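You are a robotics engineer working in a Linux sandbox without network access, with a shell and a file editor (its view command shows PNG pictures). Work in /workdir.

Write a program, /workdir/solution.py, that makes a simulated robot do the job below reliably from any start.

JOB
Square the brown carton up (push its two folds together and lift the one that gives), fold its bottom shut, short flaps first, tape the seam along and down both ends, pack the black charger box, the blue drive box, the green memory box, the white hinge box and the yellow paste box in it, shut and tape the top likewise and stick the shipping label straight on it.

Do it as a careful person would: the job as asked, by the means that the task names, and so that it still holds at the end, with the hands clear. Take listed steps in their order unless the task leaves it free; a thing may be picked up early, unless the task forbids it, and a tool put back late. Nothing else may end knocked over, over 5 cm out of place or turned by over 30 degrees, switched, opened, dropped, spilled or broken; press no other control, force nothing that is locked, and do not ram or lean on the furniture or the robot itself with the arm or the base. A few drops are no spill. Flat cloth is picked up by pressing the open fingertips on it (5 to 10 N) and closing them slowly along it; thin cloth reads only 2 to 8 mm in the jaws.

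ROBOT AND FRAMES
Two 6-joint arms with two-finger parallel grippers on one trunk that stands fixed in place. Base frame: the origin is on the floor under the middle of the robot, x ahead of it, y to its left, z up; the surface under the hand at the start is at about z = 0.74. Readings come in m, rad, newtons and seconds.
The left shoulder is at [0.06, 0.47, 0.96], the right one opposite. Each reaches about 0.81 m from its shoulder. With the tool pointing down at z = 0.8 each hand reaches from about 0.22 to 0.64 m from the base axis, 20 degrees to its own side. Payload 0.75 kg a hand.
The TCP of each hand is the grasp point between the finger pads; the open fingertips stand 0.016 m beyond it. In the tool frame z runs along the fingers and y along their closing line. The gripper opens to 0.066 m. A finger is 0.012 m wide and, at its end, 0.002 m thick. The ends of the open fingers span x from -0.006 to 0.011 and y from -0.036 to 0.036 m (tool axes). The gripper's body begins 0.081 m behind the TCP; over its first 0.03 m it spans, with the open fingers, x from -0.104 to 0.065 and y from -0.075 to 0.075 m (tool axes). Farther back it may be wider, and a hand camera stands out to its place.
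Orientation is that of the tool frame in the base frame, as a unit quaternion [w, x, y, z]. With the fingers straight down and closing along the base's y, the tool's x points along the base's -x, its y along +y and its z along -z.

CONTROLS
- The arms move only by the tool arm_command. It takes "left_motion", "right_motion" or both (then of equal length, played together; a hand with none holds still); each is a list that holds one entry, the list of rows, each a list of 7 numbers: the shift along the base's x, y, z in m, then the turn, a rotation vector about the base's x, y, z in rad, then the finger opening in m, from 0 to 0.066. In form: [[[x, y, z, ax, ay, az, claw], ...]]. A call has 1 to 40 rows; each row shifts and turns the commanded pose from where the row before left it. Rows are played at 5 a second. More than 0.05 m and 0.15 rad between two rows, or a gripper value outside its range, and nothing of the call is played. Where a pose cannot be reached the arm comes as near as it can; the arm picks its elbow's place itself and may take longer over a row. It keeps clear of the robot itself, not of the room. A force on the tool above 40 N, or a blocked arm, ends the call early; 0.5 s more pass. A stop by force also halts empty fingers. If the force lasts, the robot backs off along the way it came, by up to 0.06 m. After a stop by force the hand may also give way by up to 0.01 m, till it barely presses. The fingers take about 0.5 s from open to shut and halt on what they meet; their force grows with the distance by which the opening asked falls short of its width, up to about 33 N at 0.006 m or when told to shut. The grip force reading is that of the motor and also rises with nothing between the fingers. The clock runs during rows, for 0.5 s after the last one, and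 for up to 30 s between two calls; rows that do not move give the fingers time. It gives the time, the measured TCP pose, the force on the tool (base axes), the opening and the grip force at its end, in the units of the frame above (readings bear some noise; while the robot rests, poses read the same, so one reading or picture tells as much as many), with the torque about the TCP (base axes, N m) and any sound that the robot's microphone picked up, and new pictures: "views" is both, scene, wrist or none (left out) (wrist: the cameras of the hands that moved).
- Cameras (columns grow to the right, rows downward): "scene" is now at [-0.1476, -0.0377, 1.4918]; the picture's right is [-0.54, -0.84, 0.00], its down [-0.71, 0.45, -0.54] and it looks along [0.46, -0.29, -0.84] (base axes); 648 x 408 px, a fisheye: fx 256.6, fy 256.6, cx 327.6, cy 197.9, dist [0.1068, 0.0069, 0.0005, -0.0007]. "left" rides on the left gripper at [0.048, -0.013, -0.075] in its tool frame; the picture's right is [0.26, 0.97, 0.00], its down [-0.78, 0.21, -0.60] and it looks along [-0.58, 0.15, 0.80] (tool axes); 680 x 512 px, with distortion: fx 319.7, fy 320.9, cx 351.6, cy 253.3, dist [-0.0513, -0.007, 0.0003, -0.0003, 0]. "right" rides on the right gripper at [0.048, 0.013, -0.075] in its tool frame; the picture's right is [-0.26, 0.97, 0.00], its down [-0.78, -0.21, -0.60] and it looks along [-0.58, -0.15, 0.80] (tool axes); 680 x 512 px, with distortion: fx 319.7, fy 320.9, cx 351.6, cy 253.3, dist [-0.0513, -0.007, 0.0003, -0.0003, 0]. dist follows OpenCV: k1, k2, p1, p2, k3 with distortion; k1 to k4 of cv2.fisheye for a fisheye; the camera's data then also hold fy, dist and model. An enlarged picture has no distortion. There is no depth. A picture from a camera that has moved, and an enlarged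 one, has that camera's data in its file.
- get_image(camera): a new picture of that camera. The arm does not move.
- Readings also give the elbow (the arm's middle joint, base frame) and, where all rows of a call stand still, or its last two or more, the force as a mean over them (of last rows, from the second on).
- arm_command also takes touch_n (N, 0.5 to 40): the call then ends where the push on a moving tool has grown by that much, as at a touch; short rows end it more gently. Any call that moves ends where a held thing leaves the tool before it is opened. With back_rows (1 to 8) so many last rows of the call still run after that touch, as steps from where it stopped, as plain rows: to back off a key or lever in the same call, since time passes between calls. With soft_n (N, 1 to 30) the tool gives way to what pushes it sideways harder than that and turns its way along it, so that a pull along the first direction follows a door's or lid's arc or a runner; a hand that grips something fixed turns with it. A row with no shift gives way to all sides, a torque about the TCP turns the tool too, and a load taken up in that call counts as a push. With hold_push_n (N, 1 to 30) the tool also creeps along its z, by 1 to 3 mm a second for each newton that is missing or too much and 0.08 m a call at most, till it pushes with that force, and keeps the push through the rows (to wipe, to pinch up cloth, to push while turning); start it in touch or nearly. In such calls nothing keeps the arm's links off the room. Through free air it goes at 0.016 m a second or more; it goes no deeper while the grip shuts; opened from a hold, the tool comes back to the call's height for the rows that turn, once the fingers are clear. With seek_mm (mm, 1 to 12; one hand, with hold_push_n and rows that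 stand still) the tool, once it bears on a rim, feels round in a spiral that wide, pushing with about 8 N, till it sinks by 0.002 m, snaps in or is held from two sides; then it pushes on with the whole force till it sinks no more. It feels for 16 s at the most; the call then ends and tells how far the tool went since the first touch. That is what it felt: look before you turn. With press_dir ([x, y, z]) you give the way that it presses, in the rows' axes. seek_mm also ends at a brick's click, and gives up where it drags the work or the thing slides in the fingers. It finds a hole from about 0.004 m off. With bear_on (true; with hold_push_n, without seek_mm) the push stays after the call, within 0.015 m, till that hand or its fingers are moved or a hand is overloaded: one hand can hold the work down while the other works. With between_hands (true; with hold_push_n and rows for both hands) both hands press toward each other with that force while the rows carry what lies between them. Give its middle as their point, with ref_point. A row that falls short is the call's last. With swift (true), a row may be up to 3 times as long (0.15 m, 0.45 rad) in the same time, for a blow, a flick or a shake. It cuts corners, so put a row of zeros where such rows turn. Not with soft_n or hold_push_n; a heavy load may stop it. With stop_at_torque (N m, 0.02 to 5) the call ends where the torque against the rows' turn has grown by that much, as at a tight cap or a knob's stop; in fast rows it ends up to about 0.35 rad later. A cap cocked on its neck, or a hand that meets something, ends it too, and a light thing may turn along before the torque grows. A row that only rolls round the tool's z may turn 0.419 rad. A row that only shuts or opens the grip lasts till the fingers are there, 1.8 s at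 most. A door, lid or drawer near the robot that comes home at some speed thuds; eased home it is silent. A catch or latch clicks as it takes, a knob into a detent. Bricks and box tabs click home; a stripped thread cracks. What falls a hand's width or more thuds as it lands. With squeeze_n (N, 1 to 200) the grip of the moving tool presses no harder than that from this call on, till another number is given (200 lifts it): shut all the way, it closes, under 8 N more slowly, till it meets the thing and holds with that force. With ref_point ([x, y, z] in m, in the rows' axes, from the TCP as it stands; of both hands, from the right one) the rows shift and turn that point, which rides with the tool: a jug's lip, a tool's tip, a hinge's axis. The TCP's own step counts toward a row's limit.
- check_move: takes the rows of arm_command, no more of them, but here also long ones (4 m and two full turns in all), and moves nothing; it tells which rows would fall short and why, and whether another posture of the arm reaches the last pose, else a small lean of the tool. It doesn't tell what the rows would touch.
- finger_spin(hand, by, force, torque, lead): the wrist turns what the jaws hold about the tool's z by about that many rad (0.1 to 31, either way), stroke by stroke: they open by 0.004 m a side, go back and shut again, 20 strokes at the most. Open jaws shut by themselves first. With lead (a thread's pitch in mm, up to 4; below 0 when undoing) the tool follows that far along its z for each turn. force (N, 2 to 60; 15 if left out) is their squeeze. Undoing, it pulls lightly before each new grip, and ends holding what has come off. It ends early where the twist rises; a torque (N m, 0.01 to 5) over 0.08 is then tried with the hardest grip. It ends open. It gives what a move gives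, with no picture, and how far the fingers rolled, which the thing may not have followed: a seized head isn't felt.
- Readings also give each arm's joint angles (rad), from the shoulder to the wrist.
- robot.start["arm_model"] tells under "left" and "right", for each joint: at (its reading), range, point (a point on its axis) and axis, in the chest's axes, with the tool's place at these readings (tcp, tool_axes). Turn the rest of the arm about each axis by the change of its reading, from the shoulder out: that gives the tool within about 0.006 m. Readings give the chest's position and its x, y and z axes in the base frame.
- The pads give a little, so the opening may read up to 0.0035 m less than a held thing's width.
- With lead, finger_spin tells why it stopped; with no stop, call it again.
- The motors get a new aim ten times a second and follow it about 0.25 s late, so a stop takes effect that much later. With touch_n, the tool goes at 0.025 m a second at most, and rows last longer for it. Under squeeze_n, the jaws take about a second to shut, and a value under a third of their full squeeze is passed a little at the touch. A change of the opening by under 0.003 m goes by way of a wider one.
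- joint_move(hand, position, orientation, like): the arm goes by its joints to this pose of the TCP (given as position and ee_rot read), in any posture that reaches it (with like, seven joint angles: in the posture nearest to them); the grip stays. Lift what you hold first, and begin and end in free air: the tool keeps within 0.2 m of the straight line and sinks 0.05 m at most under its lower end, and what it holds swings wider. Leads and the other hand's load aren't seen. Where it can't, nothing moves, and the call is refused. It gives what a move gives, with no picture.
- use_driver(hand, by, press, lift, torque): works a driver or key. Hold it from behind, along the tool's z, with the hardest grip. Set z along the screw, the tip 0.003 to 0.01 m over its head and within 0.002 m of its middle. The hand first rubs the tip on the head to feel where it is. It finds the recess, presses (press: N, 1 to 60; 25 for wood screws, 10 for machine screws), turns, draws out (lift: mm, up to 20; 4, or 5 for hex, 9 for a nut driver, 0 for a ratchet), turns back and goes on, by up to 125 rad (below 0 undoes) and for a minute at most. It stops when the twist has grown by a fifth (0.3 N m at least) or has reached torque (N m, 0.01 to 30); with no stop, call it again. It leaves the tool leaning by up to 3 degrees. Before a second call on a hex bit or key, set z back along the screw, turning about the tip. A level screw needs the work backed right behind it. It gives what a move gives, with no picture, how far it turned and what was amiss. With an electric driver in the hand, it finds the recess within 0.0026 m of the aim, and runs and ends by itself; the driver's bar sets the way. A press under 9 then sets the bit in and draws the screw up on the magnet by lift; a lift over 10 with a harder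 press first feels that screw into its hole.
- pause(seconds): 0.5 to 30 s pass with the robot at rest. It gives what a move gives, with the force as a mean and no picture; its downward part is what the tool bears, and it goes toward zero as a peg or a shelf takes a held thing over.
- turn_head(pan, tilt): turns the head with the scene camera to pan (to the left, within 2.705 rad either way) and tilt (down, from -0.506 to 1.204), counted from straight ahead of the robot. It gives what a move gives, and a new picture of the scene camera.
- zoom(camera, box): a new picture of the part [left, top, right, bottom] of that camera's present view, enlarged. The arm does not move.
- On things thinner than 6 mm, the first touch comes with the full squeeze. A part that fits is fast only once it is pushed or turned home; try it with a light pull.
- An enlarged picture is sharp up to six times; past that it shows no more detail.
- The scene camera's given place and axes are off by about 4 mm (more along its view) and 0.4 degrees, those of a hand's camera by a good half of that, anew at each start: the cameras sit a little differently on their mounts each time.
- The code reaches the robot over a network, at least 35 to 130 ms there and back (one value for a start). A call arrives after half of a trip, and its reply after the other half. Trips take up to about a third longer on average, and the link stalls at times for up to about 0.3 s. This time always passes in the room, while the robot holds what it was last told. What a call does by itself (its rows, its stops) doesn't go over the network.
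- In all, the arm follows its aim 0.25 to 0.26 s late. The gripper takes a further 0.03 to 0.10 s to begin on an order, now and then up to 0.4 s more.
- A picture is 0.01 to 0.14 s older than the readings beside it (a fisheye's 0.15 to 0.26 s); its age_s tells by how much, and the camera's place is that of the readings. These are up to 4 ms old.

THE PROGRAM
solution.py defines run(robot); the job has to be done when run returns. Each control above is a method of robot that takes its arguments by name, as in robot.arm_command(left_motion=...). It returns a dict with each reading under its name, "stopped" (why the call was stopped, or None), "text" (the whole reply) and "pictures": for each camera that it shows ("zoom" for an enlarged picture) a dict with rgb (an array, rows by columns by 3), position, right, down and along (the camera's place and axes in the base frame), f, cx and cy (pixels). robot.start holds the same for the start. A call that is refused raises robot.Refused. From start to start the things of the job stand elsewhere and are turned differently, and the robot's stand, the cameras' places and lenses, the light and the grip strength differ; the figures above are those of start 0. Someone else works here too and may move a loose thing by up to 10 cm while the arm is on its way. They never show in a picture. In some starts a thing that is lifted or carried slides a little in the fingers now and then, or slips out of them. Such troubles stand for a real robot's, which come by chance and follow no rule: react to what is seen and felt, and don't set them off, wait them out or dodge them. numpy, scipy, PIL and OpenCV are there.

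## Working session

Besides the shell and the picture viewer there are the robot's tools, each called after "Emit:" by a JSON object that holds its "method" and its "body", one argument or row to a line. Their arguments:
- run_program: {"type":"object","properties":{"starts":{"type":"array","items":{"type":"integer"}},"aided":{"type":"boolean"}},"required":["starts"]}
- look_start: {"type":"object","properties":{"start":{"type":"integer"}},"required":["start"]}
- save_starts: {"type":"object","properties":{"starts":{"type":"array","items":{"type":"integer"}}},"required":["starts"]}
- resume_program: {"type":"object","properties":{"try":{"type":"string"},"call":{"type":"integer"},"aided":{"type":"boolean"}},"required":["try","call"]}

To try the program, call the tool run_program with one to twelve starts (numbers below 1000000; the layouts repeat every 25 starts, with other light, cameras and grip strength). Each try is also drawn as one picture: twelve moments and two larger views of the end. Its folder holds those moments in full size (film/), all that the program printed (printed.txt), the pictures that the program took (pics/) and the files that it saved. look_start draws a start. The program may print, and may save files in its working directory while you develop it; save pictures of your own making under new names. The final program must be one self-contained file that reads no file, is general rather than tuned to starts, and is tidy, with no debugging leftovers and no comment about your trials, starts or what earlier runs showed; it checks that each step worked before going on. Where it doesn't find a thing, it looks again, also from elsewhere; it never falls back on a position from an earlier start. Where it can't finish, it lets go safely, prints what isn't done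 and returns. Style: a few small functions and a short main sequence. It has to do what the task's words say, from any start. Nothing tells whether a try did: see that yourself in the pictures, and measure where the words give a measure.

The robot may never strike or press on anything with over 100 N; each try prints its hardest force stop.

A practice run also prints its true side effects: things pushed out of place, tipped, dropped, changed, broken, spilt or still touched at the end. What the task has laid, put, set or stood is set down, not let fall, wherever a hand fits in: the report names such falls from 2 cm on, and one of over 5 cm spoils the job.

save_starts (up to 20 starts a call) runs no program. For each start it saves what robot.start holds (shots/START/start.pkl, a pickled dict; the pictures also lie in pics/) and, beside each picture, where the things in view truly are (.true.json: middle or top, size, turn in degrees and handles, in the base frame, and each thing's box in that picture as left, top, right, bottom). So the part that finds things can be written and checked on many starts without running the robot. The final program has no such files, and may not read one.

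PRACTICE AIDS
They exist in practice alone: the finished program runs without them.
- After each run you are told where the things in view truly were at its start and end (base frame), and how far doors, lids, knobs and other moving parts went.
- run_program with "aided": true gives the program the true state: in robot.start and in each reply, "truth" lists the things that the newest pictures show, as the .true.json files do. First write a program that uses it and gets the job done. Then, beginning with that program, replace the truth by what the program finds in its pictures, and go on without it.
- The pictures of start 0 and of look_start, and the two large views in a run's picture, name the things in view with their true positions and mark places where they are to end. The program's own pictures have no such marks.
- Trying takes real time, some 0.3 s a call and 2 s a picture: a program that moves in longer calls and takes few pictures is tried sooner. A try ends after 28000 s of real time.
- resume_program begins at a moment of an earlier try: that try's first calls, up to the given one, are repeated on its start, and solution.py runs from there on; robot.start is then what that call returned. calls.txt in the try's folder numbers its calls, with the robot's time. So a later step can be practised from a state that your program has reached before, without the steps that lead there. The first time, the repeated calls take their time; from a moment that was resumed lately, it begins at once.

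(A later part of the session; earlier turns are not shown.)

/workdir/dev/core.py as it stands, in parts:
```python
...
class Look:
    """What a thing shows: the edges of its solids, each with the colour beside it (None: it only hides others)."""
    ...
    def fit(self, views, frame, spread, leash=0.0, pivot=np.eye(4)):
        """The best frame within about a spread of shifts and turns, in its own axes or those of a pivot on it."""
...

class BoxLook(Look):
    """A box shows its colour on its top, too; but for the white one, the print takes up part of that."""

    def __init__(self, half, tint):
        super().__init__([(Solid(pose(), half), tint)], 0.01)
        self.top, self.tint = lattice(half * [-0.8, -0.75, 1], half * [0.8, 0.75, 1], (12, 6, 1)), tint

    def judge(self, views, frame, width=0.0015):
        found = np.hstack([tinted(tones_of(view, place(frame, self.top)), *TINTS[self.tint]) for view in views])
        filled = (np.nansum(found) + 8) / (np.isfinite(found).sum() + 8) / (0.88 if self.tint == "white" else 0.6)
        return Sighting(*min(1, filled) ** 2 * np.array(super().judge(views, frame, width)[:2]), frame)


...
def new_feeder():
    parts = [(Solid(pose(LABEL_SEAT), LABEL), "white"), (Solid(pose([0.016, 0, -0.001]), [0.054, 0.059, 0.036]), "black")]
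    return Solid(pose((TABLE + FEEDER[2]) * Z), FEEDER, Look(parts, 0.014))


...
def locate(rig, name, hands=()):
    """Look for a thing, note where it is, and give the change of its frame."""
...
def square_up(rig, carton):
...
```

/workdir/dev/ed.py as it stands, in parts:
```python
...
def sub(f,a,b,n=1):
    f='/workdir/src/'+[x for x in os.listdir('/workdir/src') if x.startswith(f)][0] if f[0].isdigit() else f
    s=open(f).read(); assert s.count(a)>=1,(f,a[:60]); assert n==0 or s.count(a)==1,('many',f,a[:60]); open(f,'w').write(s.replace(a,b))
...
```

```bash
cd /workdir && cat src/60_carton*
```

```text
# ---------------------------------------------------------------- squaring, tumbling and folding the carton

def slanted(tilt, toward, closing):
    """Tool axes that point down, and by so many degrees toward a level direction."""
    return aim(np.sin(tilt * DEG) * toward - np.cos(tilt * DEG) * Z, closing)


def at_left_fold(flat, tilt, swing, roll, along, out=0.0, up=0.0):
    axes = turn(swing * DEG * Z) @ slanted(tilt, -Y, roll * Y)
    return flat @ fingertips([along, LENGTH / 2 + out, up], axes, roll * 0.002)


def at_right_fold(flat, tilt, swing, roll, along, angle=2, out=0.0, up=0.0):
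    """The pose with one finger on the right fold, the wall under it raised to an angle."""
    wall, normal = turn(-angle * DEG * X) @ -Y, turn(-angle * DEG * X) @ Z
    inset = np.interp(angle, [30, 90], [0, 1]) * (CARD * normal + np.interp(angle, [90, 135], [0.004, 0.009]) * wall)
    point = [along, -LENGTH / 2, 0.0027 + up] + (BREADTH + out) * wall - inset
    return flat @ fingertips(point, turn(swing * DEG * Z) @ slanted(tilt, Y, roll * Y), -roll * 0.015)


def spots_near(frame, spread, counts):
    """Level frames within a spread of shifts along x and y and of turns, the nearest first."""
    steps = lattice(np.negative(spread), spread, counts)
    return [shifted(frame, [x, y, 0]) @ level(0, 0, 0, angle) for x, y, angle in
            steps[np.argsort(np.linalg.norm(steps * [1, 1, 0.2], axis=1), kind="stable")]]


def reach(arm, points):
    return np.linalg.norm((points - arm.shoulder)[..., :2], axis=-1)


def plan_drag(rig, arm, frames, points, opening):
    """Two fingertips bear on one of some points of a thing and take it through frames; the hand leans as far as its reach needs."""
    def run(extra, swing, point):
        way, turns = place(frames, point), bearing(frames[:, :3, 0])
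        towards = [heading(bearing(way.mean(0) - arm.shoulder) + swing * DEG + angle - turns.mean()) for angle in turns]
        poses = [fingertips(at + 0.003 * toward, slanted(np.interp(reach(arm, at), [0.55, 0.66, 0.77], [0, 28, 58]) + extra,
                                                         toward, np.cross(Z, toward))) for at, toward in zip(way, towards)]
        push = 3.2 * unit(way[-1] - way[0]) - 8 * Z
        return ([shifted(poses[0], 0.05 * Z), poses[0]] + [Aim(target, None, push) for target in poses]
                + [Aim(poses[-1], None, 0 * Z), shifted(poses[-1], 0.05 * Z)])

    search = functools.partial(rig.plan, arm, run, opening, touch=("table", "carton") * (rig.world["carton"].lean == FLAT), point=points)
    plan = search(extra=(5, -2, 15, 28), swing=(0, 18, -18, 36, -36, 60, -60, 90, -90))
    if -0.3 < plan.score < 0.12:
        return search(extra=plan.choice["extra"] + np.array([0, -3, 3, -6]), swing=plan.choice["swing"] + np.array([0, 6, -6, 12, -12]))
    return plan


def between(begin, end, count):
    return nudged(begin, np.linspace(np.zeros(6), gap(begin, end), count))


def plan_flat_slide(rig, flat):
    """Both hands bear on the flat carton and take it along to a new frame."""
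    carton = rig.world["carton"]
    frames = between(carton.frame, flat, 5)
    yield rig.sweep(place(frames[3:] @ inverse(carton.frame) @ carton.body, carton.skin))
    for arm, across in zip(rig.arms, (0.06, -0.23)):
        yield plan_drag(rig, arm, frames, [[along, across, 0.011] for along in (0, -0.02)], 0.03)


def plan_squaring(rig, flat, slide, alongs):
    """Both hands bear on the folds, so far along each; the standing tube is slid to the right to have room to lean."""
    slid, first = flat @ pose(-slide * Y), 90 - rig.world["carton"].lean

    def left_run(**grasp):
        return [at_left_fold(flat, **grasp, out=out, up=up) for out, up in ((0.02, 0.09), (0.01, 0.012), (0, 0.002), (-slide, 0.002))]

    def right_run(**grasp):
        return ([at_right_fold(flat, **grasp, angle=first, out=0.008, up=up) for up in (0.09, 0)]
                + [at_right_fold(frame, **grasp, angle=angle) for frame, angle in ((flat, first), (flat, 45), (flat, 80), (slid, 80), (slid, 135))])

    yield rig.sweep([place(tube.body, tube.skin) for tube in (Carton(slid), Carton(slid, lean=-47))])
    common = dict(touch=("table", "carton"), roll=(1, -1), swing=(0, 12, -12, 24, -24))
    yield rig.plan(rig.left, left_run, 0.0, tilt=(36, 42, 30, 46), along=alongs[:1], **common)
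    yield rig.plan(rig.right, right_run, 0.03, tilt=(22, 17), along=alongs[1:], **common)


def choose_squaring(rig, dragging):
    """Where the flat carton is to lie, how far the tube slides, and where along the folds the hands bear."""
    flat, slides = rig.world["carton"].frame, (0, 0.04, 0.08)
    alongs = [(0, 0), (0, -0.018), (-0.018, 0), (0, 0.018), (-0.018, -0.035), (-0.035, -0.018), (-0.035, 0), (0, 0.035), (0, -0.035)]
    hands = [[0, 0.18, 0.08], [0, 0.23, 0.04], [0, -0.31, 0.03], [0, -0.39, 0.08]]
    roomier = [spot for spot in spots_near(flat, (0.06, 0.08, 48 * DEG), (5, 7, 9))[1:] * dragging
               if abs(bearing(spot[:3, 0])) < 25 * DEG and rig.room(place(spot, hands), ("table", "carton", *BOXES)).min() > 0.02]
    options = itertools.chain(itertools.product([flat], slides, alongs), itertools.product(roomier, slides, alongs[:2]))

    def plans_for(option):
        yield from plan_squaring(rig, *option)
        yield from plan_tumble(rig, Carton(option[0] @ pose(-option[1] * Y)))
        if option[0] is not flat:
            yield from plan_flat_slide(rig, option[0])

    return make_room(rig, list(options), plans_for)


def feel_surface(rig, poses):
    """Touch what lies under each hand at these poses; tell how much higher than reckoned it is."""
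    rig.move({arm: [shifted(low, 0.009 * Z)] for arm, low in poses.items()}, speed=0.12, rest=0, gently=True)
    free = poses
    for depth in (0.001, 0.004, 0.007):
        if free:
            rig.move({arm: [shifted(low, -depth * Z)] for arm, low in free.items()}, speed=0.011, rest=2)
        free = {arm: low for arm, low in free.items() if arm.pose[2, 3] < arm.goal[2, 3] + 0.0025}
    return [arm.pose[2, 3] - low[2, 3] for arm, low in poses.items()]


def drag(rig, plans):
    """Play runs in which the fingertips come down on a thing and take it along."""
    lifts = feel_surface(rig, {plan.arm: plan.run[1].pose for plan in plans})
    rig.play([displaced(plan, pose((lift - 0.001) * Z)) for plan, lift in zip(plans, lifts)], np.s_[2:], speed=0.07, spin=0.3)


def feel_table(rig, carton, left, right):
    """Touch the table beside the folds with both hands; tell how much higher than reckoned it is."""
    for out in (0, 0.007):
        poses = {rig.left: at_left_fold(carton.frame, **left, out=0.01 + out)}
        if carton.lean == FLAT:
            poses[rig.right] = at_right_fold(carton.frame, **right, out=0.008 + out, up=-0.009)
        lifts = feel_surface(rig, poses)
        if max(lifts) < 0.0048:
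            return (lifts + [0])[:2]
        rig.move({arm: [shifted(arm.pose, 0.012 * Z)] for arm in poses}, speed=0.05)
    raise Failed("the fingers come down on the carton")


def raise_fold(rig, carton, slide, left, right):
    """Push the two folds together, lift the right one till the walls stand, and slide the tube to the right."""
    flat, first, lifts = carton.frame, 90 - carton.lean, feel_table(rig, carton, left, right)

    def stage(angle, slid=0.0, bearing_down=12, shove=0):
        frame, wall = flat @ pose(-slid * Y), turn(-angle * DEG * X) @ -Y
        push = -np.interp(angle, [15, 40], [16, bearing_down]) * wall + 4 * min(angle / 52, 1) * np.cross(wall, X)
        push[0] = push[1] * (left["along"] - right["along"]) / (LENGTH - BREADTH * wall[1])
        counter = -push * [1, 1, 0] * np.interp(angle, [50, 80], [1, 0.3]) - shove * Y - np.interp(angle, [30, 60], [5, 0]) * Z
        return (Aim(at_left_fold(shifted(frame, lifts[0] * Z), **left, up=np.interp(angle, [30, 60], [0, 0.002])), None, flat[:3, :3] @ counter),
                Aim(at_right_fold(shifted(frame, lifts[1] * Z), **right, angle=angle), None, flat[:3, :3] @ push))

    def play(stages, speed=0.06):
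        """Tell how far the right hand has given way along the carton."""
        rig.move(dict(zip(rig.arms, zip(*stages))), speed=speed, rest=2)
        note("opening", gap(rig.right.goal, rig.right.pose)[:3] @ flat[:3, :3] * 1000)
        return gap(rig.right.pose, rig.right.goal)[:3] @ flat[:3, 1]

    touch = [(shifted(arm.goal, (aim.pose - arm.goal)[2, 3] * Z), aim.pose, aim) for arm, aim in zip(rig.arms, stage(first))]
    if play(zip(*touch), 0.03) < -0.012:
        raise Failed("a finger has slipped over its fold")
    if first < 35 and play(map(stage, range(first + 3, 38, 5))) > 0.013:
        play(map(stage, range(32, first - 1, -5)))
        raise Failed("the carton comes up flat")
    play(map(stage, range(max(first, 40), 81, 5)))
    slid = 0.0
    for _ in range(3):
        if slid < slide - 0.008:
            with contextlib.suppress(Failed):
                play([stage(80, slid, 3, 3), stage(80, slid + 0.005, 3, 6), stage(80, slide, 3, 6), stage(80, slide, 3, 4), stage(80, slide)], 0.035)
            slid = min(slide, gap(rig.left.pose, stage(80)[0].pose)[:3] @ flat[:3, 1] + 0.006)
    carton.frame, carton.lean = flat @ pose(-slid * Y), 0
    rig.move({rig.left: [Aim(at_left_fold(carton.frame, **left, out=out, up=up), None, 0 * Z)
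                         for out, up in ((0.005, 0.004), (0.03, 0.12), (0.16 + slid, 0.22))]})


def set_creases(rig, flat, grasp, seconds):
    """Fold the tube well past square and hold it there, so that it springs back to square."""
    def stage(angle, force, out=0.0):
        push = force * (np.interp(angle, [90, 125], [0.35, 0]) * Y - Z)
        return Aim(at_right_fold(flat, **grasp, angle=angle, out=out), None, flat[:3, :3] @ push)

    rig.move({rig.right: [stage(angle, 11) for angle in range(85, 136, 5)]}, speed=0.1)
    rig.call("pause", seconds=seconds)
    rig.move({rig.right: [stage(angle, 4) for angle in range(130, 89, -5)] + [stage(84, 0), stage(78, 0, 0.035)]}, speed=0.12)


def square_up(rig, carton):
    locate(rig, "carton")
    flat, slide, alongs = choose_squaring(rig, carton.lean == FLAT)
    if flat is not carton.frame:
        drag(rig, approach(rig, "carton", list(plan_flat_slide(rig, flat))[1:], close=False))
        carton.frame = flat
        locate(rig, "carton")
        flat, slide, alongs = choose_squaring(rig, False)
    plans = approach(rig, "carton", list(plan_squaring(rig, flat, slide, alongs))[1:], close=False)
    try:
        raise_fold(rig, carton, slide, *(plan.choice for plan in plans))
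        set_creases(rig, carton.frame, plans[1].choice, 16)
    except Failed:
        back_off(rig)
    park(rig, *rig.arms)
    find_lean(rig, carton)
    if carton.lean:
        raise Failed("the carton does not stand square")


def plan_clasp(rig, carton, spot, quarters):
    """Both hands' runs that clasp the carton by its end walls and bring it to a spot, with a quarter turn or none.

    The left hand's open fingers turn it; the right hand's shut fingers are its pivot."""
    begin, end = carton.middle, Carton(spot, carton.tumbles + quarters).middle
    above = [shifted(frame, quarters * (TABLE + 0.215 - frame[2, 3]) * Z) for frame in (begin, end)]
    # On the table it goes sideways first, away from the tape gun.
    ease = 1 if quarters else np.array([2, 0.6, 1, 1, 1, 2])
    # Each stage: where the carton's middle is, how far it has turned, the squeeze, and how far off the fingers are.
    stages = ([(shifted(begin, 0.04 * Z), 0, 0, 0.045), (begin, 0, 0, 0.02), (begin, 0, 1, 0), (begin, 0, 7, 0)]
              + [(nudged(above[0], gap(*above) * share ** ease), share, 7, 0) for share in np.linspace(0, 1, 7)]
              + [(shifted(end, quarters * 0.02 * Z), 1, 7, 0), (end, 1, 7, 0), (end, 1, 0, 0), (end, 1, 0, 0.025),
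                 (shifted(end, 0.04 * Z), 1, 0, 0.04)])
    grasp = (0.02 * Z, 0 * Z, 0.02 * Z, -0.015 * X)[carton.tumbles]
    spins = [turn((share if quarters else 1) * np.pi / 2 * Y) for _, share, _, _ in stages]

    def clasp(side, axes):
        return [Aim(frame @ fingertips(spin @ grasp + side * (BODY[1] + off) * Y, axes(spin, share)), None, -side * force * frame[:3, 1])
                for (frame, share, force, off), spin in zip(stages, spins)]

    def pivot(lean, round_):
        return clasp(-1, lambda spin, share: turn(round_ * DEG * Y) @ slanted(90 - lean, Y, -X))

    def turner(first, last):
        return clasp(1, lambda spin, share: spin @ aim(heading((first + (last - first) * share - 90) * DEG), Z))

    skin = place(inverse(carton.middle) @ carton.body, carton.skin)
    yield rig.sweep([place(frame @ pose(0 * Z, spin if quarters else np.eye(3)), skin) for (frame, *_), spin in zip(stages[5:-3], spins[5:])])
    plan = None
    for arm, run, opening, choices in ((rig.right, pivot, 0.0, dict(lean=(35, 43, 25, 52, 60), round_=(-45, -20, -70, 0, -95))),
                                       (rig.left, turner, 0.06, dict(first=(25, 12, 38, 0, -15), last=(30, 42, 18, 5)))):
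        with rig.supposing({"carton": None}):
            plan = rig.plan(arm, run, opening, beside=plan, **choices)
        yield plan


def plan_tumble(rig, carton):
    return itertools.islice(plan_clasp(rig, carton, carton.frame, 1), 1, None)


def move_carton(rig, carton, tumbles, spots, plans_there):
    """Take the carton, with a quarter turn if it lacks one, to the first of some spots at which the next work can be done."""
    quarters = tumbles - carton.tumbles
    arrived = lambda spot: Carton(spot, tumbles) if quarters else carton.but(frame=spot)
    park(rig, *rig.arms)
    locate(rig, "carton")

    def plans_for(spot):
        yield from plan_clasp(rig, carton, spot, quarters)
        yield from plans_there(rig, arrived(spot))

    try:
        spot = make_room(rig, [spot for spot in spots if inside_zone(rig, place(spot, block(0, BODY))).min() > -0.02], plans_for)
    except Failed:
        if quarters:
            move_carton(rig, carton, carton.tumbles, work_spots(), plan_tumble)
        raise
    plans, expected = approach(rig, "carton", list(plan_clasp(rig, carton, spot, quarters))[1:], close=False), arrived(spot)
    try:
        for part, speed in ((np.s_[1:2], 0.15), (np.s_[2:4], 0.04), (np.s_[4:-4], 0.06 + 0.08 * quarters),
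                            (np.s_[-4:-2], 0.04), (np.s_[-2:], 0.1)):
            rig.play(plans, part, speed=speed)
        rig.world["carton"] = expected
    except Failed:
        back_off(rig)
    park(rig, *rig.arms)
    if not find_carton(rig, expected, carton):
        raise Failed("the carton did not come along")
    carton.frame, rig.world["carton"] = expected.frame, expected if quarters else carton


def work_spots():
    """Where the right arm can take the tape gun along the seam: the carton lies about on a circle round its shoulder."""
    return spots_near(level(0.4, -0.22, TABLE, 33 * DEG), (0.08, 0.12, 12 * DEG), (9, 9, 3))


def make_ready(rig, carton, plans_there, spots=None):
    """Look at the carton, and slide it to a better spot if the next work cannot be done where it is."""
    locate(rig, "carton")
    if not sound(plans_there(rig, carton), 0.01):
        move_carton(rig, carton, carton.tumbles, spots or work_spots(), plans_there)


def on_flap(hinge, outward, angle, reach, off=0.0):
    """A point on the outer face of a flap that is folded by an angle, and that face's normal."""
    along = Z * np.cos(angle * DEG) - outward * np.sin(angle * DEG)
    normal = outward * np.cos(angle * DEG) + Z * np.sin(angle * DEG)
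    return hinge + reach * along + (CARD + off) * normal, normal


def plan_pair(rig, carton, run, opening, **choices):
    """Plans for both hands on the carton's flaps, the right one first."""
    plan = parked(rig.left)
    for arm in rig.arms[::-1]:
        with rig.supposing({"carton": carton}):
            plan = rig.plan(arm, lambda **choice: run(arm, **choice), opening, touch=("carton",), beside=plan, **choices)
        yield plan


def plan_short_flaps(rig, carton):
    """The open jaws straddle the end walls, and fold the short flaps so far in that they spring back to level."""
    lid = carton.lid

    def run(arm, tilt, lean, roll):
        outward = arm.side * Y
        axes = slanted(tilt, -outward, roll * outward) @ turn(lean * DEG * Y)

        def at(fold, force, off=0.0):
            point, normal = on_flap(outward * LENGTH / 2 - CARD * Z, outward, fold, 0.05, off + 0.002 * (fold < 60))
            return Aim(lid @ fingertips(point, axes, -roll * OPEN / 2), None, -force * lid[:3, :3] @ normal)

        return ([shifted(at(0, 0, 0.04).pose, 0.03 * Z), at(0, 0, 0.012)]
                + [at(fold, np.interp(fold, [0, 30, 150], [0, 2, 6.5])) for fold in np.linspace(0, 149, 11)]
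                + [at(fold, force) for fold, force in ((125, 3), (105, 1), (85, 0))] + [at(85, 0).pose @ pose(-0.15 * Z)])

    return plan_pair(rig, carton.but(flaps=-0.09), run, OPEN, tilt=(24, 28), lean=(0, 12, -12), roll=(1, -1))


def fold_short_flaps(rig, carton):
    make_ready(rig, carton, plan_short_flaps)
    plans = approach(rig, "carton", list(plan_short_flaps(rig, carton)), close=False)
    rig.play(plans, np.s_[1:2])
    rig.play(plans, np.s_[2:-4], speed=0.05)
    rig.call("pause", seconds=20)
    snap(rig, "short", block(carton.lid[:3, 3], [0.14, 0.16, 0.1]))
    rig.play(plans, np.s_[-4:], speed=0.08)
    park(rig, *rig.arms)
    carton.short_flaps_in = True
    locate(rig, "carton")
    if min(find_folds(rig, carton, (1, 3))) < 60:
        raise Failed("a short flap still stands")


def plan_long_flaps(rig, carton):
    """Both long flaps are folded down at once, the left hand on the far one."""
    lid = carton.lid

    def run(arm, tilt, swing):
        outward = arm.side * X
        toward = heading(swing * DEG - (np.pi / 2 + 0.35 if arm is rig.left else 0))
        axes = slanted(tilt, toward, np.cross(Z, toward))

        def at(fold, force, off=0.0):
            point, normal = on_flap(outward * BREADTH / 2 + 0.075 * Y, outward, fold, 0.068, off + 0.003)
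            return Aim(lid @ fingertips(point, axes), None, -force * lid[:3, :3] @ normal)

        return ([shifted(at(0, 0, 0.025).pose, 0.04 * Z), at(0, 0, 0.012)]
                + [at(fold, fold / 13) for fold in range(0, 91, 15)] + [at(70, 2), at(50, 0), at(45, 0, 0.01).pose @ pose(-0.07 * Z)])

    return plan_pair(rig, carton.but(flaps=0.0), run, 0.0, tilt=(42, 35, 52, 62), swing=(0, 20, 40))


def fold_long_flaps(rig, carton):
    """They spring back half way."""
    make_ready(rig, carton, plan_long_flaps)
    plans = approach(rig, "carton", list(plan_long_flaps(rig, carton)), close=False)
    rig.play(plans, np.s_[1:2])
    rig.play(plans, np.s_[2:-3], speed=0.05)
    rig.call("pause", seconds=8)
    snap(rig, "long", block(carton.lid[:3, 3], [0.14, 0.16, 0.1]))
    rig.play(plans, np.s_[-3:], speed=0.08)
    carton.flaps = AJAR
    park(rig, *rig.arms)
    locate(rig, "carton")
    if min(find_folds(rig, carton, (0, 2))) < 35:
        carton.flaps = FLAP
        raise Failed("a long flap still stands")
```

```bash
cd /workdir && cat src/90_main* && cat dev/build.py && cat tmp/p6.py && cat dev/batch.py
```

```text
# ---------------------------------------------------------------- the job

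def turn_bottom_up(rig, carton):
    move_carton(rig, carton, 1, work_spots(), plan_closing)


def lay_down(rig, carton):
    move_carton(rig, carton, 2, spots_near(level(0.4, -0.22, TABLE, 10 * DEG), (0.08, 0.12, 20 * DEG), (9, 9, 5)), plan_tumble)


def stand_up(rig, carton):
    move_carton(rig, carton, 3, packing_spots(rig), plan_packing)


def slide_to_work(rig, carton):
    move_carton(rig, carton, 3, work_spots(), plan_closing)


def back_off(rig):
    """Stop pressing and lift the hands; draw the empty ones back and park them."""
    busy = [arm for arm in rig.arms if np.abs(arm.joints - PARKED).max() > 0.2]
    for arm in busy:
        rig.sync(arm)
    for arm in busy:
        if len(arm.carried):
            rig.move({arm: [shifted(arm.goal, 0.1 * Z)]}, speed=0.08)
        else:
            rig.grip(arm, min(OPEN, max(arm.width, arm.opening) + 0.012))
            rig.move({arm: [shifted(arm.goal @ pose(-0.03 * Z), 0.03 * Z)]}, speed=0.08)
    park(rig, *(arm for arm in busy if not len(arm.carried)))


def persist(rig, step, *arguments, tries=4):
    """Do a step, and after trouble back off and try it again."""
    for left in reversed(range(tries)):
        try:
            return step(rig, *arguments)
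        except Failed as trouble:
            note("TROUBLE", trouble)
            if not left:
                raise
            with contextlib.suppress(Failed):
                back_off(rig)


def steps():
    """The job's steps in order: what each does, and how."""
    def shutting(side):
        return [(f"fold the {side} short flaps", fold_short_flaps), (f"fold the {side} long flaps", fold_long_flaps),
                (f"tape the {side}", tape_seam)]

    packing = [(what, functools.partial(step, name=name)) for name in BOXES for what, step in
               [(f"pack the {name}", pack_box), (f"push the {name} to its end", push_to_end)][:1 + (name in ENDS)]]
    return [("square the carton up", square_up), ("turn it bottom up", turn_bottom_up), *shutting("bottom"),
            ("lay it down", lay_down), ("stand it up", stand_up), *packing, ("slide it out", slide_to_work),
            *shutting("top"), ("stick the label on", stick_label), ("rub the label on", rub_label)]


def let_go(rig):
    """Lower what the hands still hold on to what lies under it, open them and park them."""
    for arm in rig.arms:
        with contextlib.suppress(Failed):
            for _ in range(4 * bool(len(arm.carried))):
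                rig.move({arm: [shifted(arm.goal, -rig.room(place(arm.goal, arm.carried)).min() * Z)]}, speed=0.05)
        arm.carry()
    with contextlib.suppress(Failed):
        back_off(rig)


def run(robot):
    rig, to_do = Rig(robot), steps()
    try:
        persist(rig, calibrate)
        persist(rig, scan)
        while to_do:
            persist(rig, lambda rig: to_do[0][1](rig, rig.world["carton"]))
            to_do.pop(0)
        print("The carton is packed, taped and labelled.")
    except Exception as trouble:
        let_go(rig)
        print(f"Stopped, as {trouble}. Not done: {', '.join(what for what, _ in to_do)}.")
#!/usr/bin/env python3
"""build.py [exp.py] : concatenates src (+ harness + experiment) into solution.py"""
import sys,glob
s=''.join(open(f).read() for f in sorted(glob.glob('/workdir/src/*.py')))
open('/workdir/dev/core.py','w').write(s)
if len(sys.argv)>1:
    s+='\n\n'+open('/workdir/dev/harness.py').read()+'\n'+open('/workdir/dev/truthsense.py').read()+'\n\n'+open(sys.argv[1]).read()
compile(s,'solution.py','exec')
open('/workdir/solution.py','w').write(s)
import sys; sys.path.insert(0,'/workdir/tmp')
from p1 import *
import dv, multiprocessing as mp
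def one(d):
    if isinstance(d,int):
        from k2 import pano
        p=pano(d); v=unpack_view(p['v']); v.arm=None; F=true_frames(p['T'])
    else: v,F=run_pano(d)
    rig=type('R',(),{})(); rig.world={}; rig.panorama=lambda:v; out=[]; dv.note=lambda *a:out.append(a); doubt=[]; dv.locate=lambda r,n:doubt.append(n)
    t=time.time(); scan(rig); s=''
    for a in out:
        n=a[1]; g=gap(F[n],rig.world[n].frame); e=np.linalg.norm(g[:2])*1000; y=abs(wrap(g[5],np.pi))/DEG
        s+=' %s%.2f/%.0f%s'%(n[:3],a[3] or 0,e,'!!' if e>9 or y>4 else '')
    return '%s %s %s %.0fs'%(str(d)[-11:],s,doubt,time.time()-t)
if __name__=='__main__':
    L=RUNS+STARTS if len(sys.argv)<2 else ['/workdir/runs/'+a for a in sys.argv[1:]]
    with mp.Pool(2) as p:
        for r in p.imap(one,L): print(r,flush=True)
def main(robot):
    rig=Rig(robot); rig.calls=0; calibrate(rig); scan(rig); rig.step=0; checkpoint(rig); job(rig)
```

```bash
cd /workdir && cat dev/ed.py && python3 - <<'E'
import sys; sys.path.insert(0,'dev')
from ed import *
sub('35','''class BoxLook(Look):''','''class LabelLook(Look):
    """The lines of a label's print can pass for its edges, so the best place is sought far along it."""

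    def settle(self, views, frame):
        near = super().settle(views, frame)
        return max(near, self.fit(views, near.frame, [0.02, 0.01, 0, 0, 0, 0.08]), key=lambda seen: seen.score)


class BoxLook(Look):''')
sub('35','''/ (0.88 if self.tint == "white" else 0.6)''','''/ {"white": 0.88, "black": 0.48}.get(self.tint, 0.56)''')
sub('40','FEEDER, Look(parts, 0.014))','FEEDER, LabelLook(parts, 0.014))')
sub('60','frames[3:] @ inverse','frames[4:] @ inverse')
sub('60','''def square_up(rig, carton):
    locate(rig, "carton")
''','''def square_up(rig, carton):
    locate(rig, "carton")
    locate(rig, "tape gun")
''')
E
python3 dev/build.py && (OMP_NUM_THREADS=1 timeout 560 python3 tmp/p6.py > tmp/p6.out 2>&1; cat tmp/p6.out)
```

```text
import os
os.chdir('/workdir')
def sub(f,a,b,n=1):
    f='/workdir/src/'+[x for x in os.listdir('/workdir/src') if x.startswith(f)][0] if f[0].isdigit() else f
    s=open(f).read(); assert s.count(a)>=1,(f,a[:60]); assert n==0 or s.count(a)==1,('many',f,a[:60]); open(f,'w').write(s.replace(a,b))
def cut(f,a,b,new):
    """replace from marker a up to (not including) marker b; b=None: to the end"""
    f='/workdir/src/'+[x for x in os.listdir('/workdir/src') if x.startswith(f)][0] if f[0].isdigit() else f
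    s=open(f).read(); i=s.index(a); j=len(s) if b is None else s.index(b,i+1); open(f,'w').write(s[:i]+new+s[j:])
070_start10  car0.50/2 lab0.72/2 tap0.51/2 blu0.66/1 gre0.70/1 yel0.67/0 bla0.35/9!! whi0.47/2 [] 13s
070_start12  car0.48/3 lab0.70/2 tap0.54/1 blu0.54/1 gre0.70/1 yel0.70/0 bla0.34/2 whi0.42/1 [] 13s
070_start14  car0.45/3 lab0.69/2 tap0.54/1 blu0.61/2 gre0.64/1 yel0.70/1 bla0.40/1 whi0.47/2 [] 12s
070_start18  car0.49/3 lab0.71/1 tap0.54/3 blu0.53/1 gre0.71/1 yel0.67/3 bla0.32/2 whi0.46/1 [] 12s
070_start19  car0.50/2 lab0.70/1 tap0.54/16!! blu0.47/1 gre0.67/1 yel0.68/0 bla0.39/2 whi0.52/1 [] 13s
/070_start2  car0.48/3 lab0.64/2 tap0.53/1 blu0.63/1 gre0.68/1 yel0.68/2 bla0.37/8 whi0.48/2 [] 13s
070_start20  car0.48/2 lab0.70/1 tap0.54/0 blu0.61/0 gre0.68/1 yel0.69/1 bla0.39/1 whi0.48/2 [] 12s
070_start21  car0.47/3 lab0.70/2 tap0.51/4 blu0.65/1 gre0.67/2 yel0.69/2 bla0.37/1 whi0.57/2 [] 11s
070_start24  car0.46/3 lab0.63/3 tap0.54/4 blu0.60/2 gre0.65/2 yel0.70/2 bla0.46/11!! whi0.51/2 [] 11s
/070_start3  car0.48/1 lab0.72/1 tap0.52/1 blu0.57/1 gre0.67/1 yel0.70/1 bla0.36/9 whi0.48/1 [] 13s
/070_start5  car0.47/4 lab0.64/2 tap0.49/3 blu0.59/1 gre0.64/2 yel0.69/2 bla0.32/6!! whi0.49/1 [] 11s
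/070_start6  car0.47/4 lab0.58/3 tap0.58/2 blu0.48/2 gre0.59/0 yel0.70/1 bla0.38/10!! whi0.46/1 [] 12s
071_start30  car0.46/4 lab0.69/1 tap0.51/1 blu0.67/1 gre0.67/0 yel0.70/2 bla0.39/2 whi0.51/0 [] 11s
071_start32  car0.49/3 lab0.70/2 tap0.53/1 blu0.64/1 gre0.65/0 yel0.69/1 bla0.36/1 whi0.49/1 [] 13s
071_start33  car0.47/4 lab0.71/3 tap0.57/2 blu0.61/3 gre0.53/3 yel0.65/6 bla0.47/2 whi0.54/3 [] 12s
071_start36  car0.47/4 lab0.69/2 tap0.54/3 blu0.63/2 gre0.67/2 yel0.68/2 bla0.41/10!! whi0.48/3 [] 13s
071_start37  car0.48/3 lab0.67/2 tap0.51/1 blu0.51/1 gre0.69/1 yel0.70/1 bla0.33/2 whi0.47/2 [] 15s
071_start39  car0.45/3 lab0.67/1 tap0.55/1 blu0.50/10!! gre0.61/0 yel0.69/1 bla0.40/0 whi0.47/1 [] 14s
071_start44  car0.49/4 lab0.71/3 tap0.58/17!! blu0.53/3 gre0.67/2 yel0.69/2 bla0.38/1 whi0.51/3 [] 14s
071_start45  car0.47/2 lab0.60/1 tap0.50/3 blu0.54/1 gre0.68/1 yel0.69/2 bla0.33/4 whi0.54/1 [] 12s
071_start46  car0.47/5 lab0.66/4 tap0.49/5 blu0.56/4 gre0.67/4 yel0.68/3 bla0.41/2 whi0.55/4 [] 14s
071_start47  car0.48/4 lab0.61/2 tap0.53/2 blu0.47/2 gre0.65/1 yel0.67/2 bla0.41/1 whi0.54/1 [] 14s
071_start48  car0.44/4 lab0.70/2 tap0.49/2 blu0.54/10!! gre0.56/1 yel0.69/2 bla0.37/1 whi0.50/1 [] 14s
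071_start49  car0.47/3 lab0.62/1 tap0.57/0 blu0.61/1 gre0.67/1 yel0.70/0 bla0.38/612!! whi0.55/1 [] 14s
073_start51  car0.50/1 lab0.67/1 tap0.59/3 blu0.60/1 gre0.64/1 yel0.70/2 bla0.33/3 whi0.39/1 [] 14s
073_start56  car0.46/4 lab0.68/3 tap0.54/2 blu0.55/3 gre0.60/2 yel0.69/0 bla0.41/3 whi0.52/2 [] 15s
073_start58  car0.47/5 lab0.74/3 tap0.56/1 blu0.64/4 gre0.54/2 yel0.66/6 bla0.44/2 whi0.47/3 [] 13s
073_start59  car0.48/2 lab0.67/0 tap0.53/1 blu0.44/9 gre0.66/1 yel0.65/1 bla0.32/35!! whi0.53/1 [] 16s
073_start61  car0.47/3 lab0.71/3 tap0.54/3 blu0.62/2 gre0.67/2 yel0.69/2 bla0.40/1 whi0.49/2 [] 14s
073_start63  car0.48/4 lab0.70/4 tap0.53/3 blu0.54/2 gre0.67/3 yel0.69/2 bla0.39/1 whi0.53/4 [] 14s
073_start64  car0.44/3 lab0.65/1 tap0.52/2 blu0.51/10!! gre0.60/1 yel0.69/2 bla0.47/2 whi0.47/1 [] 14s
073_start66  car0.43/5 lab0.68/4 tap0.55/3 blu0.70/3 gre0.66/3 yel0.69/3 bla0.27/1 whi0.55/4 ['black charger box'] 14s
073_start69  car0.50/5 lab0.70/4 tap0.55/18!! blu0.56/4 gre0.68/3 yel0.69/3 bla0.44/2 whi0.50/4 [] 15s
073_start71  car0.48/3 lab0.69/3 tap0.49/1 blu0.63/2 gre0.67/1 yel0.68/1 bla0.35/1 whi0.56/2 [] 15s
073_start72  car0.47/4 lab0.59/1 tap0.48/2 blu0.49/2 gre0.65/1 yel0.67/3 bla0.40/1 whi0.55/2 [] 15s
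073_start73  car0.44/3 lab0.72/1 tap0.50/1 blu0.56/9!! gre0.58/0 yel0.68/0 bla0.29/2 whi0.50/0 ['black charger box'] 14s
0  car0.49/2 lab0.71/2 tap0.58/2 blu0.66/1 gre0.67/1 yel0.70/1 bla0.47/1 whi0.48/1 [] 14s
1  car0.48/2 lab0.58/1 tap0.52/5 blu0.63/1 gre0.64/1 yel0.70/2 bla0.37/2 whi0.40/1 [] 14s
2  car0.48/3 lab0.61/2 tap0.57/1 blu0.67/1 gre0.68/1 yel0.69/2 bla0.42/2 whi0.50/2 [] 14s
3  car0.48/2 lab0.73/0 tap0.59/1 blu0.60/0 gre0.67/1 yel0.71/1 bla0.44/1 whi0.48/1 [] 14s
4  car0.48/3 lab0.71/2 tap0.57/1 blu0.56/2 gre0.67/1 yel0.70/1 bla0.46/1 whi0.59/1 [] 14s
5  car0.47/4 lab0.59/1 tap0.55/1 blu0.66/1 gre0.64/2 yel0.70/2 bla0.36/2 whi0.53/2 [] 14s
6  car0.47/4 lab0.61/3 tap0.60/3 blu0.50/2 gre0.60/1 yel0.70/2 bla0.38/10!! whi0.51/2 [] 15s
7  car0.48/4 lab0.62/2 tap0.56/1 blu0.62/2 gre0.61/1 yel0.68/1 bla0.41/2 whi0.46/2 [] 15s
8  car0.48/4 lab0.74/2 tap0.55/4 blu0.64/3 gre0.56/3 yel0.67/6 bla0.46/1 whi0.58/4 [] 14s
9  car0.49/2 lab0.63/1 tap0.56/3 blu0.62/0 gre0.68/1 yel0.66/1 bla0.45/1 whi0.56/0 [] 15s
10  car0.50/2 lab0.72/2 tap0.57/3 blu0.67/1 gre0.70/1 yel0.68/1 bla0.43/8 whi0.48/1 [] 14s
11  car0.47/2 lab0.70/2 tap0.55/2 blu0.61/1 gre0.66/1 yel0.68/1 bla0.44/3 whi0.49/0 [] 14s
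12  car0.48/3 lab0.70/2 tap0.58/0 blu0.54/1 gre0.70/1 yel0.69/1 bla0.37/1 whi0.45/1 [] 14s
13  car0.48/3 lab0.59/3 tap0.56/2 blu0.48/1 gre0.67/2 yel0.69/1 bla0.44/1 whi0.60/3 [] 13s
14  car0.45/4 lab0.71/2 tap0.59/0 blu0.63/2 gre0.64/1 yel0.70/1 bla0.44/2 whi0.47/2 [] 14s
15  car0.49/2 lab0.73/1 tap0.56/3 blu0.62/1 gre0.67/3 yel0.69/3 bla0.45/3 whi0.51/1 [] 14s
16  car0.44/3 lab0.72/1 tap0.58/4 blu0.72/2 gre0.67/2 yel0.70/1 bla0.35/2 whi0.56/2 [] 14s
17  car0.47/4 lab0.72/2 tap0.57/4 blu0.64/1 gre0.66/1 yel0.69/3 bla0.41/1 whi0.50/2 [] 13s
18  car0.49/3 lab0.71/1 tap0.56/3 blu0.62/1 gre0.71/1 yel0.67/3 bla0.37/2 whi0.47/1 [] 14s
20  car0.48/3 lab0.71/1 tap0.57/1 blu0.67/1 gre0.69/1 yel0.70/1 bla0.43/1 whi0.53/2 [] 13s
21  car0.47/4 lab0.71/2 tap0.57/6 blu0.68/1 gre0.66/3 yel0.69/3 bla0.49/2 whi0.57/3 [] 14s
22  car0.49/2 lab0.67/1 tap0.56/1 blu0.64/2 gre0.66/2 yel0.66/2 bla0.43/2 whi0.56/1 [] 14s
23  car0.43/1 lab0.64/1 tap0.53/3 blu0.59/1 gre0.58/2 yel0.70/2 bla0.47/2 whi0.51/1 [] 13s
24  car0.46/2 lab0.62/2 tap0.56/2 blu0.62/2 gre0.65/2 yel0.69/2 bla0.42/613!! whi0.57/2 [] 12s
```

```bash
cd /workdir && cat src/65_pack*
```

```text
# ---------------------------------------------------------------- moving and packing the boxes

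# The gripper fits between the long flaps only if it leans toward its small camera.
LEAN = 20
FLOOR = TABLE + 2 * CARD
STACK = {"black charger box": 0.0, "white hinge box": 0.036, "yellow paste box": 0.064}
ENDS = {"blue drive box": -1, "green memory box": 1}


def box_grasp(box, tilt):
    """The tool's pose in a box's frame, with the fingers on its long sides."""
    return fingertips([0.005, 0, max(0.005, 2 * box.half[2] - 0.026) - box.half[2]], slanted(tilt, X, Y))


def jaws_for(box):
    return min(OPEN, 2 * box.half[1] + 0.02)


def inside_zone(rig, points):
    """How far points lie within the stretch of table that the job's things took up at first."""
    return np.minimum(points[..., :2] - rig.zone[0], rig.zone[1] - points[..., :2]).min(-1)


def free_places(rig, box, wanted, count=8):
    """Some free places on the table for a box's middle, well apart and the nearest first, of those that are wanted."""
    places = lattice([0.2, -0.6, box.half[2] + TABLE], [0.73, 0.5, 0], (36, 74, 1))
    places = places[wanted(places) & (inside_zone(rig, places) > 0.03)]
    places = places[rig.room(places, ["table"]) > box.half[1] + 0.02]
    places, found = places[np.argsort(np.linalg.norm(places - box.middle, axis=1))], []
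    while len(places) and len(found) < count:
        found.append(places[0])
        places = places[np.linalg.norm(places - places[0], axis=1) > 0.04]
    return found


def slides_free(rig, box, goal):
    """Whether a box keeps off all else as it slides straight to a goal."""
    rim = lattice(-box.half * [1, 1, 0], box.half * [1, 1, 0], (5, 3, 1))
    room = rig.room(place(between(box.frame, goal, 16), rim), ["table"]).min(1)
    return room[-1] > 0.009 and room.min() > min(0.009, room[0] - 0.002)


def plan_pick(rig, arm, box, tilts):
    def run(tilt, end):
        grasp = box.frame @ level(0, 0, 0, end) @ box_grasp(box, tilt)
        return [shifted(grasp, 0.075 * Z), grasp, shifted(grasp, 0.075 * Z)]

    return rig.plan(arm, run, jaws_for(box), touch=("table",), tilt=tilts, end=(0, np.pi))


def plan_inside(rig, arm, carton, opening, poses):
    """A run inside the open carton, given for a hand that points away from the robot, or the same turned about."""
    def run(way):
        return [carton.frame @ level(0, 0, 0, way) @ target for target in poses(np.cos(way))]

    with rig.supposing({"carton": carton.but(hollow=True)}):
        return rig.plan(arm, run, opening, touch=("table", "carton"), way=(0, np.pi))


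def plan_stow(rig, arm, carton, name, box):
    def poses(sign):
        low = pose([0.011, 0.02 * sign * ENDS.get(name, 0), FLOOR - TABLE + STACK.get(name, 0) + box.half[2]]) @ box_grasp(box, LEAN)
        high = shifted(low, [0.003, -low[1, 3] / 2, 0.245 - low[2, 3]])
        return [high, shifted(low, [0, 0, 0.02]), low, high]

    return plan_inside(rig, arm, carton, jaws_for(box), poses)


def drags(rig, box, wanted):
    """Steps (plans, the box afterward) that drag a box to a wanted place; the tight ones come last."""
    tight = []
    worth_while = lambda places: wanted(places) & (np.linalg.norm(places - box.middle, axis=1) > 0.015)
    for spot, arm in itertools.product(free_places(rig, box, worth_while), rig.arms):
        moved = Solid(pose(spot, box.frame[:3, :3]), box.half, box.look)
        if max(reach(arm, spot), reach(arm, box.middle)) < 0.8 and slides_free(rig, box, moved.frame):
            near_end = np.sign((arm.shoulder - box.middle) @ box.frame[:3, 0]) * X
            # The fingers bear behind its middle, so that it does not tip forward.
            behind = 0.33 * box.half[1] * unit(box.middle - spot) @ box.frame[:3, 1] * Y
            points = [inset * near_end + share * behind + box.half[2] * Z for inset, share in
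                      ((0, 1), (0.015, 1), (box.half[0] - 0.018, 1), (0, 0), (-0.015, 0), (box.half[0] - 0.013, 0))]
            plan = plan_drag(rig, arm, between(box.frame, moved.frame, 2), points, min(0.024, 2 * box.half[1] - 0.016))
            if sound([plan]):
                yield [plan], moved
            elif sound([plan], 0.04):
                tight.append(([plan], moved))
    yield from tight


def carries(rig, box, wanted, facing):
    """Steps that carry a box to a wanted place, and leave it pointing at a shoulder or half way between both."""
    for arm in rig.arms:
        for tilt in (LEAN, 8, 40) * bool(reach(arm, box.middle) < 0.73):
            take = plan_pick(rig, arm, box, (tilt,))
            for spot in free_places(rig, box, lambda places: wanted(places) & (reach(arm, places) < 0.68)) * sound([take]):
                for origin in (facing.shoulder, (facing.shoulder + arm.shoulder) / 2, arm.shoulder):
                    moved = Solid(level(*spot, bearing(spot - origin)), box.half, box.look)
                    if rig.room(moved.corners, ["table"]).min() > 0.012:
                        put = plan_pick(rig, arm, moved, (tilt,))
                        if sound([put]):
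                            yield [take, put], moved


def side_steps(rig, box):
    """Drags to anywhere near."""
    for shortest in (0.02, 0.04, 0.08):
        yield from drags(rig, box, lambda places: np.linalg.norm(places - box.middle, axis=1) > shortest)


def topples(rig, name, box):
    """Drags across a box that lies on its side, which lay it flat again."""
    for plans, moved in drags(rig, box, lambda places: np.abs((places - box.middle) @ box.frame[:3, 1]) > 0.04):
        flat = new_box(name)
        flat.frame = shifted(moved.frame, (flat.half[2] - box.half[2]) * Z)
        yield plans, flat


def move_aside(rig, name, points):
    """Take a box out of the way of these points, or to where that can be done."""
    locate(rig, name)
    box = rig.world[name]
    low = spatial.cKDTree(points[points[:, 2] < TABLE + 2 * box.half[2] + 0.02, :2])

    def last_steps(box):
        for margin, farthest in ((box.half[0] + 0.015, 0.66), (box.half[1] + 0.015, 0.74)):
            wanted = lambda places: ((low.query(places[:, :2])[0] > margin)
                                     & (np.minimum(*(reach(arm, places) for arm in rig.arms)) < farthest))
            steps = itertools.chain(drags(rig, box, wanted), *(carries(rig, box, wanted, arm) for arm in rig.arms[::-1]))
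            yield from (step for step in steps if step[1].distance(points).min() > 0.01)

    with rig.supposing({name: None}):
        last_but_one = (step for step in itertools.islice(side_steps(rig, box), 5) if any(last_steps(step[1])))
        step = next(itertools.chain(last_steps(box), last_but_one), None)
    note("aside", name, step and step[1].middle)
    if step:
        take_step(rig, name, *step)


def make_room(rig, options, plans_for):
    """The first option with room for its plans; if there is none, the boxes are taken out of the way of one."""
    boxes = [name for name in BOXES if name in rig.world]
    score, option = best_option(options, plans_for, 60 if boxes else 300)
    if score < 0.2 and boxes:
        with rig.supposing(dict.fromkeys(boxes)):
            hope, wish = best_option(options, plans_for, 300)
            points = np.vstack([plan.points for plan in plans_for(wish)]) if hope > score + 0.05 else None
        if points is not None:
            for name in boxes * 3:
                if rig.world[name].distance(points).min() < 0.007:
                    persist(rig, move_aside, name, points)
            score, option = best_option([wish] + options, plans_for)
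    note("room", score)
    if option is None:
        raise Failed("the arms have no room to work")
    return option


def next_step(rig, carton, name):
    """The first step of the shortest way to get a box into the carton."""
    box = rig.world[name]
    with rig.supposing({name: None}):
        stows = [plan for plan in (plan_stow(rig, arm, carton, name, box) for arm in rig.arms[::-1]) if sound([plan])]

        def last_steps(box):
            for stow in stows:
                if reach(stow.arm, box.middle) < 0.67:
                    take = plan_pick(rig, stow.arm, box, (LEAN,))
                    if sound([take]):
                        yield [take, stow], None

        def within(arm, distance):
            return lambda places: (reach(arm, places) < distance) & (carton.distance(places) > 0.08)

        def last_but_one(box):
            for stow in stows:
                for step in itertools.chain(drags(rig, box, within(stow.arm, 0.6)), drags(rig, box, within(stow.arm, 0.555)),
                                            carries(rig, box, within(stow.arm, 0.62), stow.arm)):
                    if any(last_steps(step[1])):
                        yield step

        def steps_nearer(box):
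            for distance, arm in itertools.product((0.55, 0.58, 0.61, 0.64, 0.67, 0.7), rig.arms[::-1] * bool(stows)):
                if distance < min(reach(each, box.middle) for each in rig.arms) - 0.015:
                    yield from drags(rig, box, within(arm, distance))

        def earlier_steps():
            tried, ways = [box.middle], [(None, box)]
            for first, there in itertools.islice(ways, 12):
                for step in itertools.chain(itertools.islice(steps_nearer(there), 8), side_steps(rig, there)):
                    if np.linalg.norm(tried - step[1].middle, axis=1).min() > 0.012:
                        if any(last_but_one(step[1])):
                            yield first or step
                        tried.append(step[1].middle)
                        ways.append((first or step, step[1]))

        if box.half[2] > box.half[1]:
            return next(topples(rig, name, box), None)
        return next(itertools.chain(last_steps(box), last_but_one(box), earlier_steps(), steps_nearer(box)), None)


def step_in_a_squeeze(rig, carton, name):
    """A step that passes close by the feeder, or else a drag for which the carton is first slid out of the way."""
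    box, feeder = rig.world[name], rig.world["label feeder"]
    with rig.supposing({"label feeder": Solid(feeder.frame, feeder.half - 0.007)}):
        step = next_step(rig, carton, name)
    if step:
        return step
    with rig.supposing({name: None, "carton": carton.but(flaps=-0.09)}):
        step = next(drags(rig, box, lambda places: np.minimum(*(reach(arm, places) for arm in rig.arms)) < 0.7), None)
    if not step:
        raise Failed(f"the {name} cannot be got hold of")
    (plan,), moved = step

    def room_left(rig, there):
        yield Sweep(min(there.distance(plan.points).min() - 0.04, there.distance(moved.corners).min() - 0.01) / 0.025, plan.points[:0])

    move_carton(rig, carton, 3, spots_near(carton.frame, (0.1, 0.26, 0), (9, 21, 1)), room_left)
    return step


def set_down(rig, box, plan):
    """A box that touches down early, or slips out on its last way down, is where it belongs."""
    arm, stowing = plan.arm, len(plan.run) > 3
    rig.enter(plan)
    if not arm.holds:
        raise Slipped("a box has slipped out")
    if stowing:
        (plan,) = approach(rig, "carton", [plan], close=False)
    try:
        if stowing:
            rig.play([plan], np.s_[1:-2], speed=0.1, rest=0)
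        rig.play([plan], np.s_[-2:-1], speed=0.06, rest=2, gently=True)
    except Failed:
        if arm.holds and arm.pose[2, 3] > plan.run[-2].pose[2, 3] + 0.015:
            rig.move({arm: plan.run[:1]}, speed=0.1)
            raise
    arm.carry()
    rig.grip(arm, min(OPEN, 2 * box.half[1] + 0.011))


def carry_box(rig, name, take, put):
    """Pick a box up and set it down; after trouble it is put back, unless it has slipped out."""
    arm, box = take.arm, rig.world[name]
    rig.play([take], np.s_[1:2], speed=0.1, rest=2, gently=True)
    rig.grip(arm, 2 * box.half[1] - 0.008)
    if abs(arm.width - 2 * box.half[1] + 0.002) > 0.0045:
        raise Failed(f"the {name} is not between the fingers")
    hold = inverse(box.frame) @ arm.goal
    arm.carry(place(inverse(arm.goal), box.corners), arm.goal[2, :3], 1.0)
    del rig.world[name]
    try:
        rig.play([take], np.s_[2:], speed=0.1)
        set_down(rig, box, put)
    except Failed:
        if arm.holds:
            set_down(rig, box, take)
        lose(rig, arm, name, box, hold)
        raise


def take_step(rig, name, plans, moved):
    """Drag or carry a box to where it is to be moved, or else into the carton."""
    box, (first,) = rig.world[name], approach(rig, name, plans[:1])
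    if len(plans) == 1:
        drag(rig, [first])
    else:
        carry_box(rig, name, first, plans[1])
        rig.play(plans[1:], np.s_[-1:], speed=0.12)
    if not moved:
        snap(rig, "stowed", arm=first.arm)
        return
    rig.world[name] = moved
    try:
        locate(rig, name, [first.arm])
    except Failed:
        rig.world[name] = box
        raise
    park(rig, first.arm)


def packing_spots(rig):
    """Square to the table, and the nearer to the right shoulder the better."""
    return sorted(spots_near(level(0.4, -0.26, TABLE, 0), (0.1, 0.14, 0), (11, 13, 1)), key=lambda spot: reach(rig.right, spot[:3, 3]))


def plan_stowing(rig, carton):
    """The right hand can work all over the open carton's floor."""
    return (plan_stow(rig, rig.right, carton, name, new_box(name)) for name in ENDS)


def pack_box(rig, carton, name):
    for _ in range(9):
        if name not in rig.world or carton.distance(rig.world[name].middle) < -0.01:
            rig.world.pop(name, None)
            return
        park(rig, *rig.arms)
        make_ready(rig, carton, plan_stowing, packing_spots(rig))
        locate(rig, name)
        take_step(rig, name, *next_step(rig, carton, name) or step_in_a_squeeze(rig, carton, name))
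    raise Failed(f"the {name} does not come within reach")


def plan_push(rig, arm, carton, name):
    """One finger pushes a box on to its end wall, out of the way of the short flap."""
    def poses(sign):
        def at(along, up, roll=0):
            side = sign * ENDS[name]
            return fingertips([0.016, side * along, FLOOR - TABLE + up], turn(side * roll * DEG * X) @ slanted(LEAN, X, Y))

        last = LENGTH / 2 - BOXES[name][1] - OPEN / 2 - 0.003
        return [at(-0.01, 0.22), at(-0.02, 0.035), at(-0.02, 0.005), at(0, 0.005), at(last, 0.005, 9), at(0, 0.01), at(0, 0.22)]

    return plan_inside(rig, arm, carton, 0.0, poses)


def push_to_end(rig, carton, name):
    arms = sorted(rig.arms[::-1], key=lambda arm: -np.abs(arm.plan - PARKED).max().round(1))
    plan = plan_push(rig, arms[0], carton, name)
    if not sound([plan]):
        park(rig, arms[0])
        plan = max(plan, plan_push(rig, arms[1], carton, name), key=lambda plan: plan.score)
    (plan,) = approach(rig, "carton", [plan], close=False)
    rig.play([plan], np.s_[1:2], speed=0.12, rest=0)
    rig.move({plan.arm: [plan.run[2], plan.run[3]._replace(opening=0.02), plan.run[4]._replace(opening=OPEN)]}, speed=0.035, rest=3)
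    rig.play([plan], np.s_[5:], speed=0.12)


def plan_packing(rig, carton):
    """The carton can be packed, and be slid on afterward."""
    yield from plan_stowing(rig, carton)
    with rig.supposing(dict.fromkeys(BOXES)):
        plans = list(plan_clasp(rig, carton, carton.frame, 0))
    yield from plans
```

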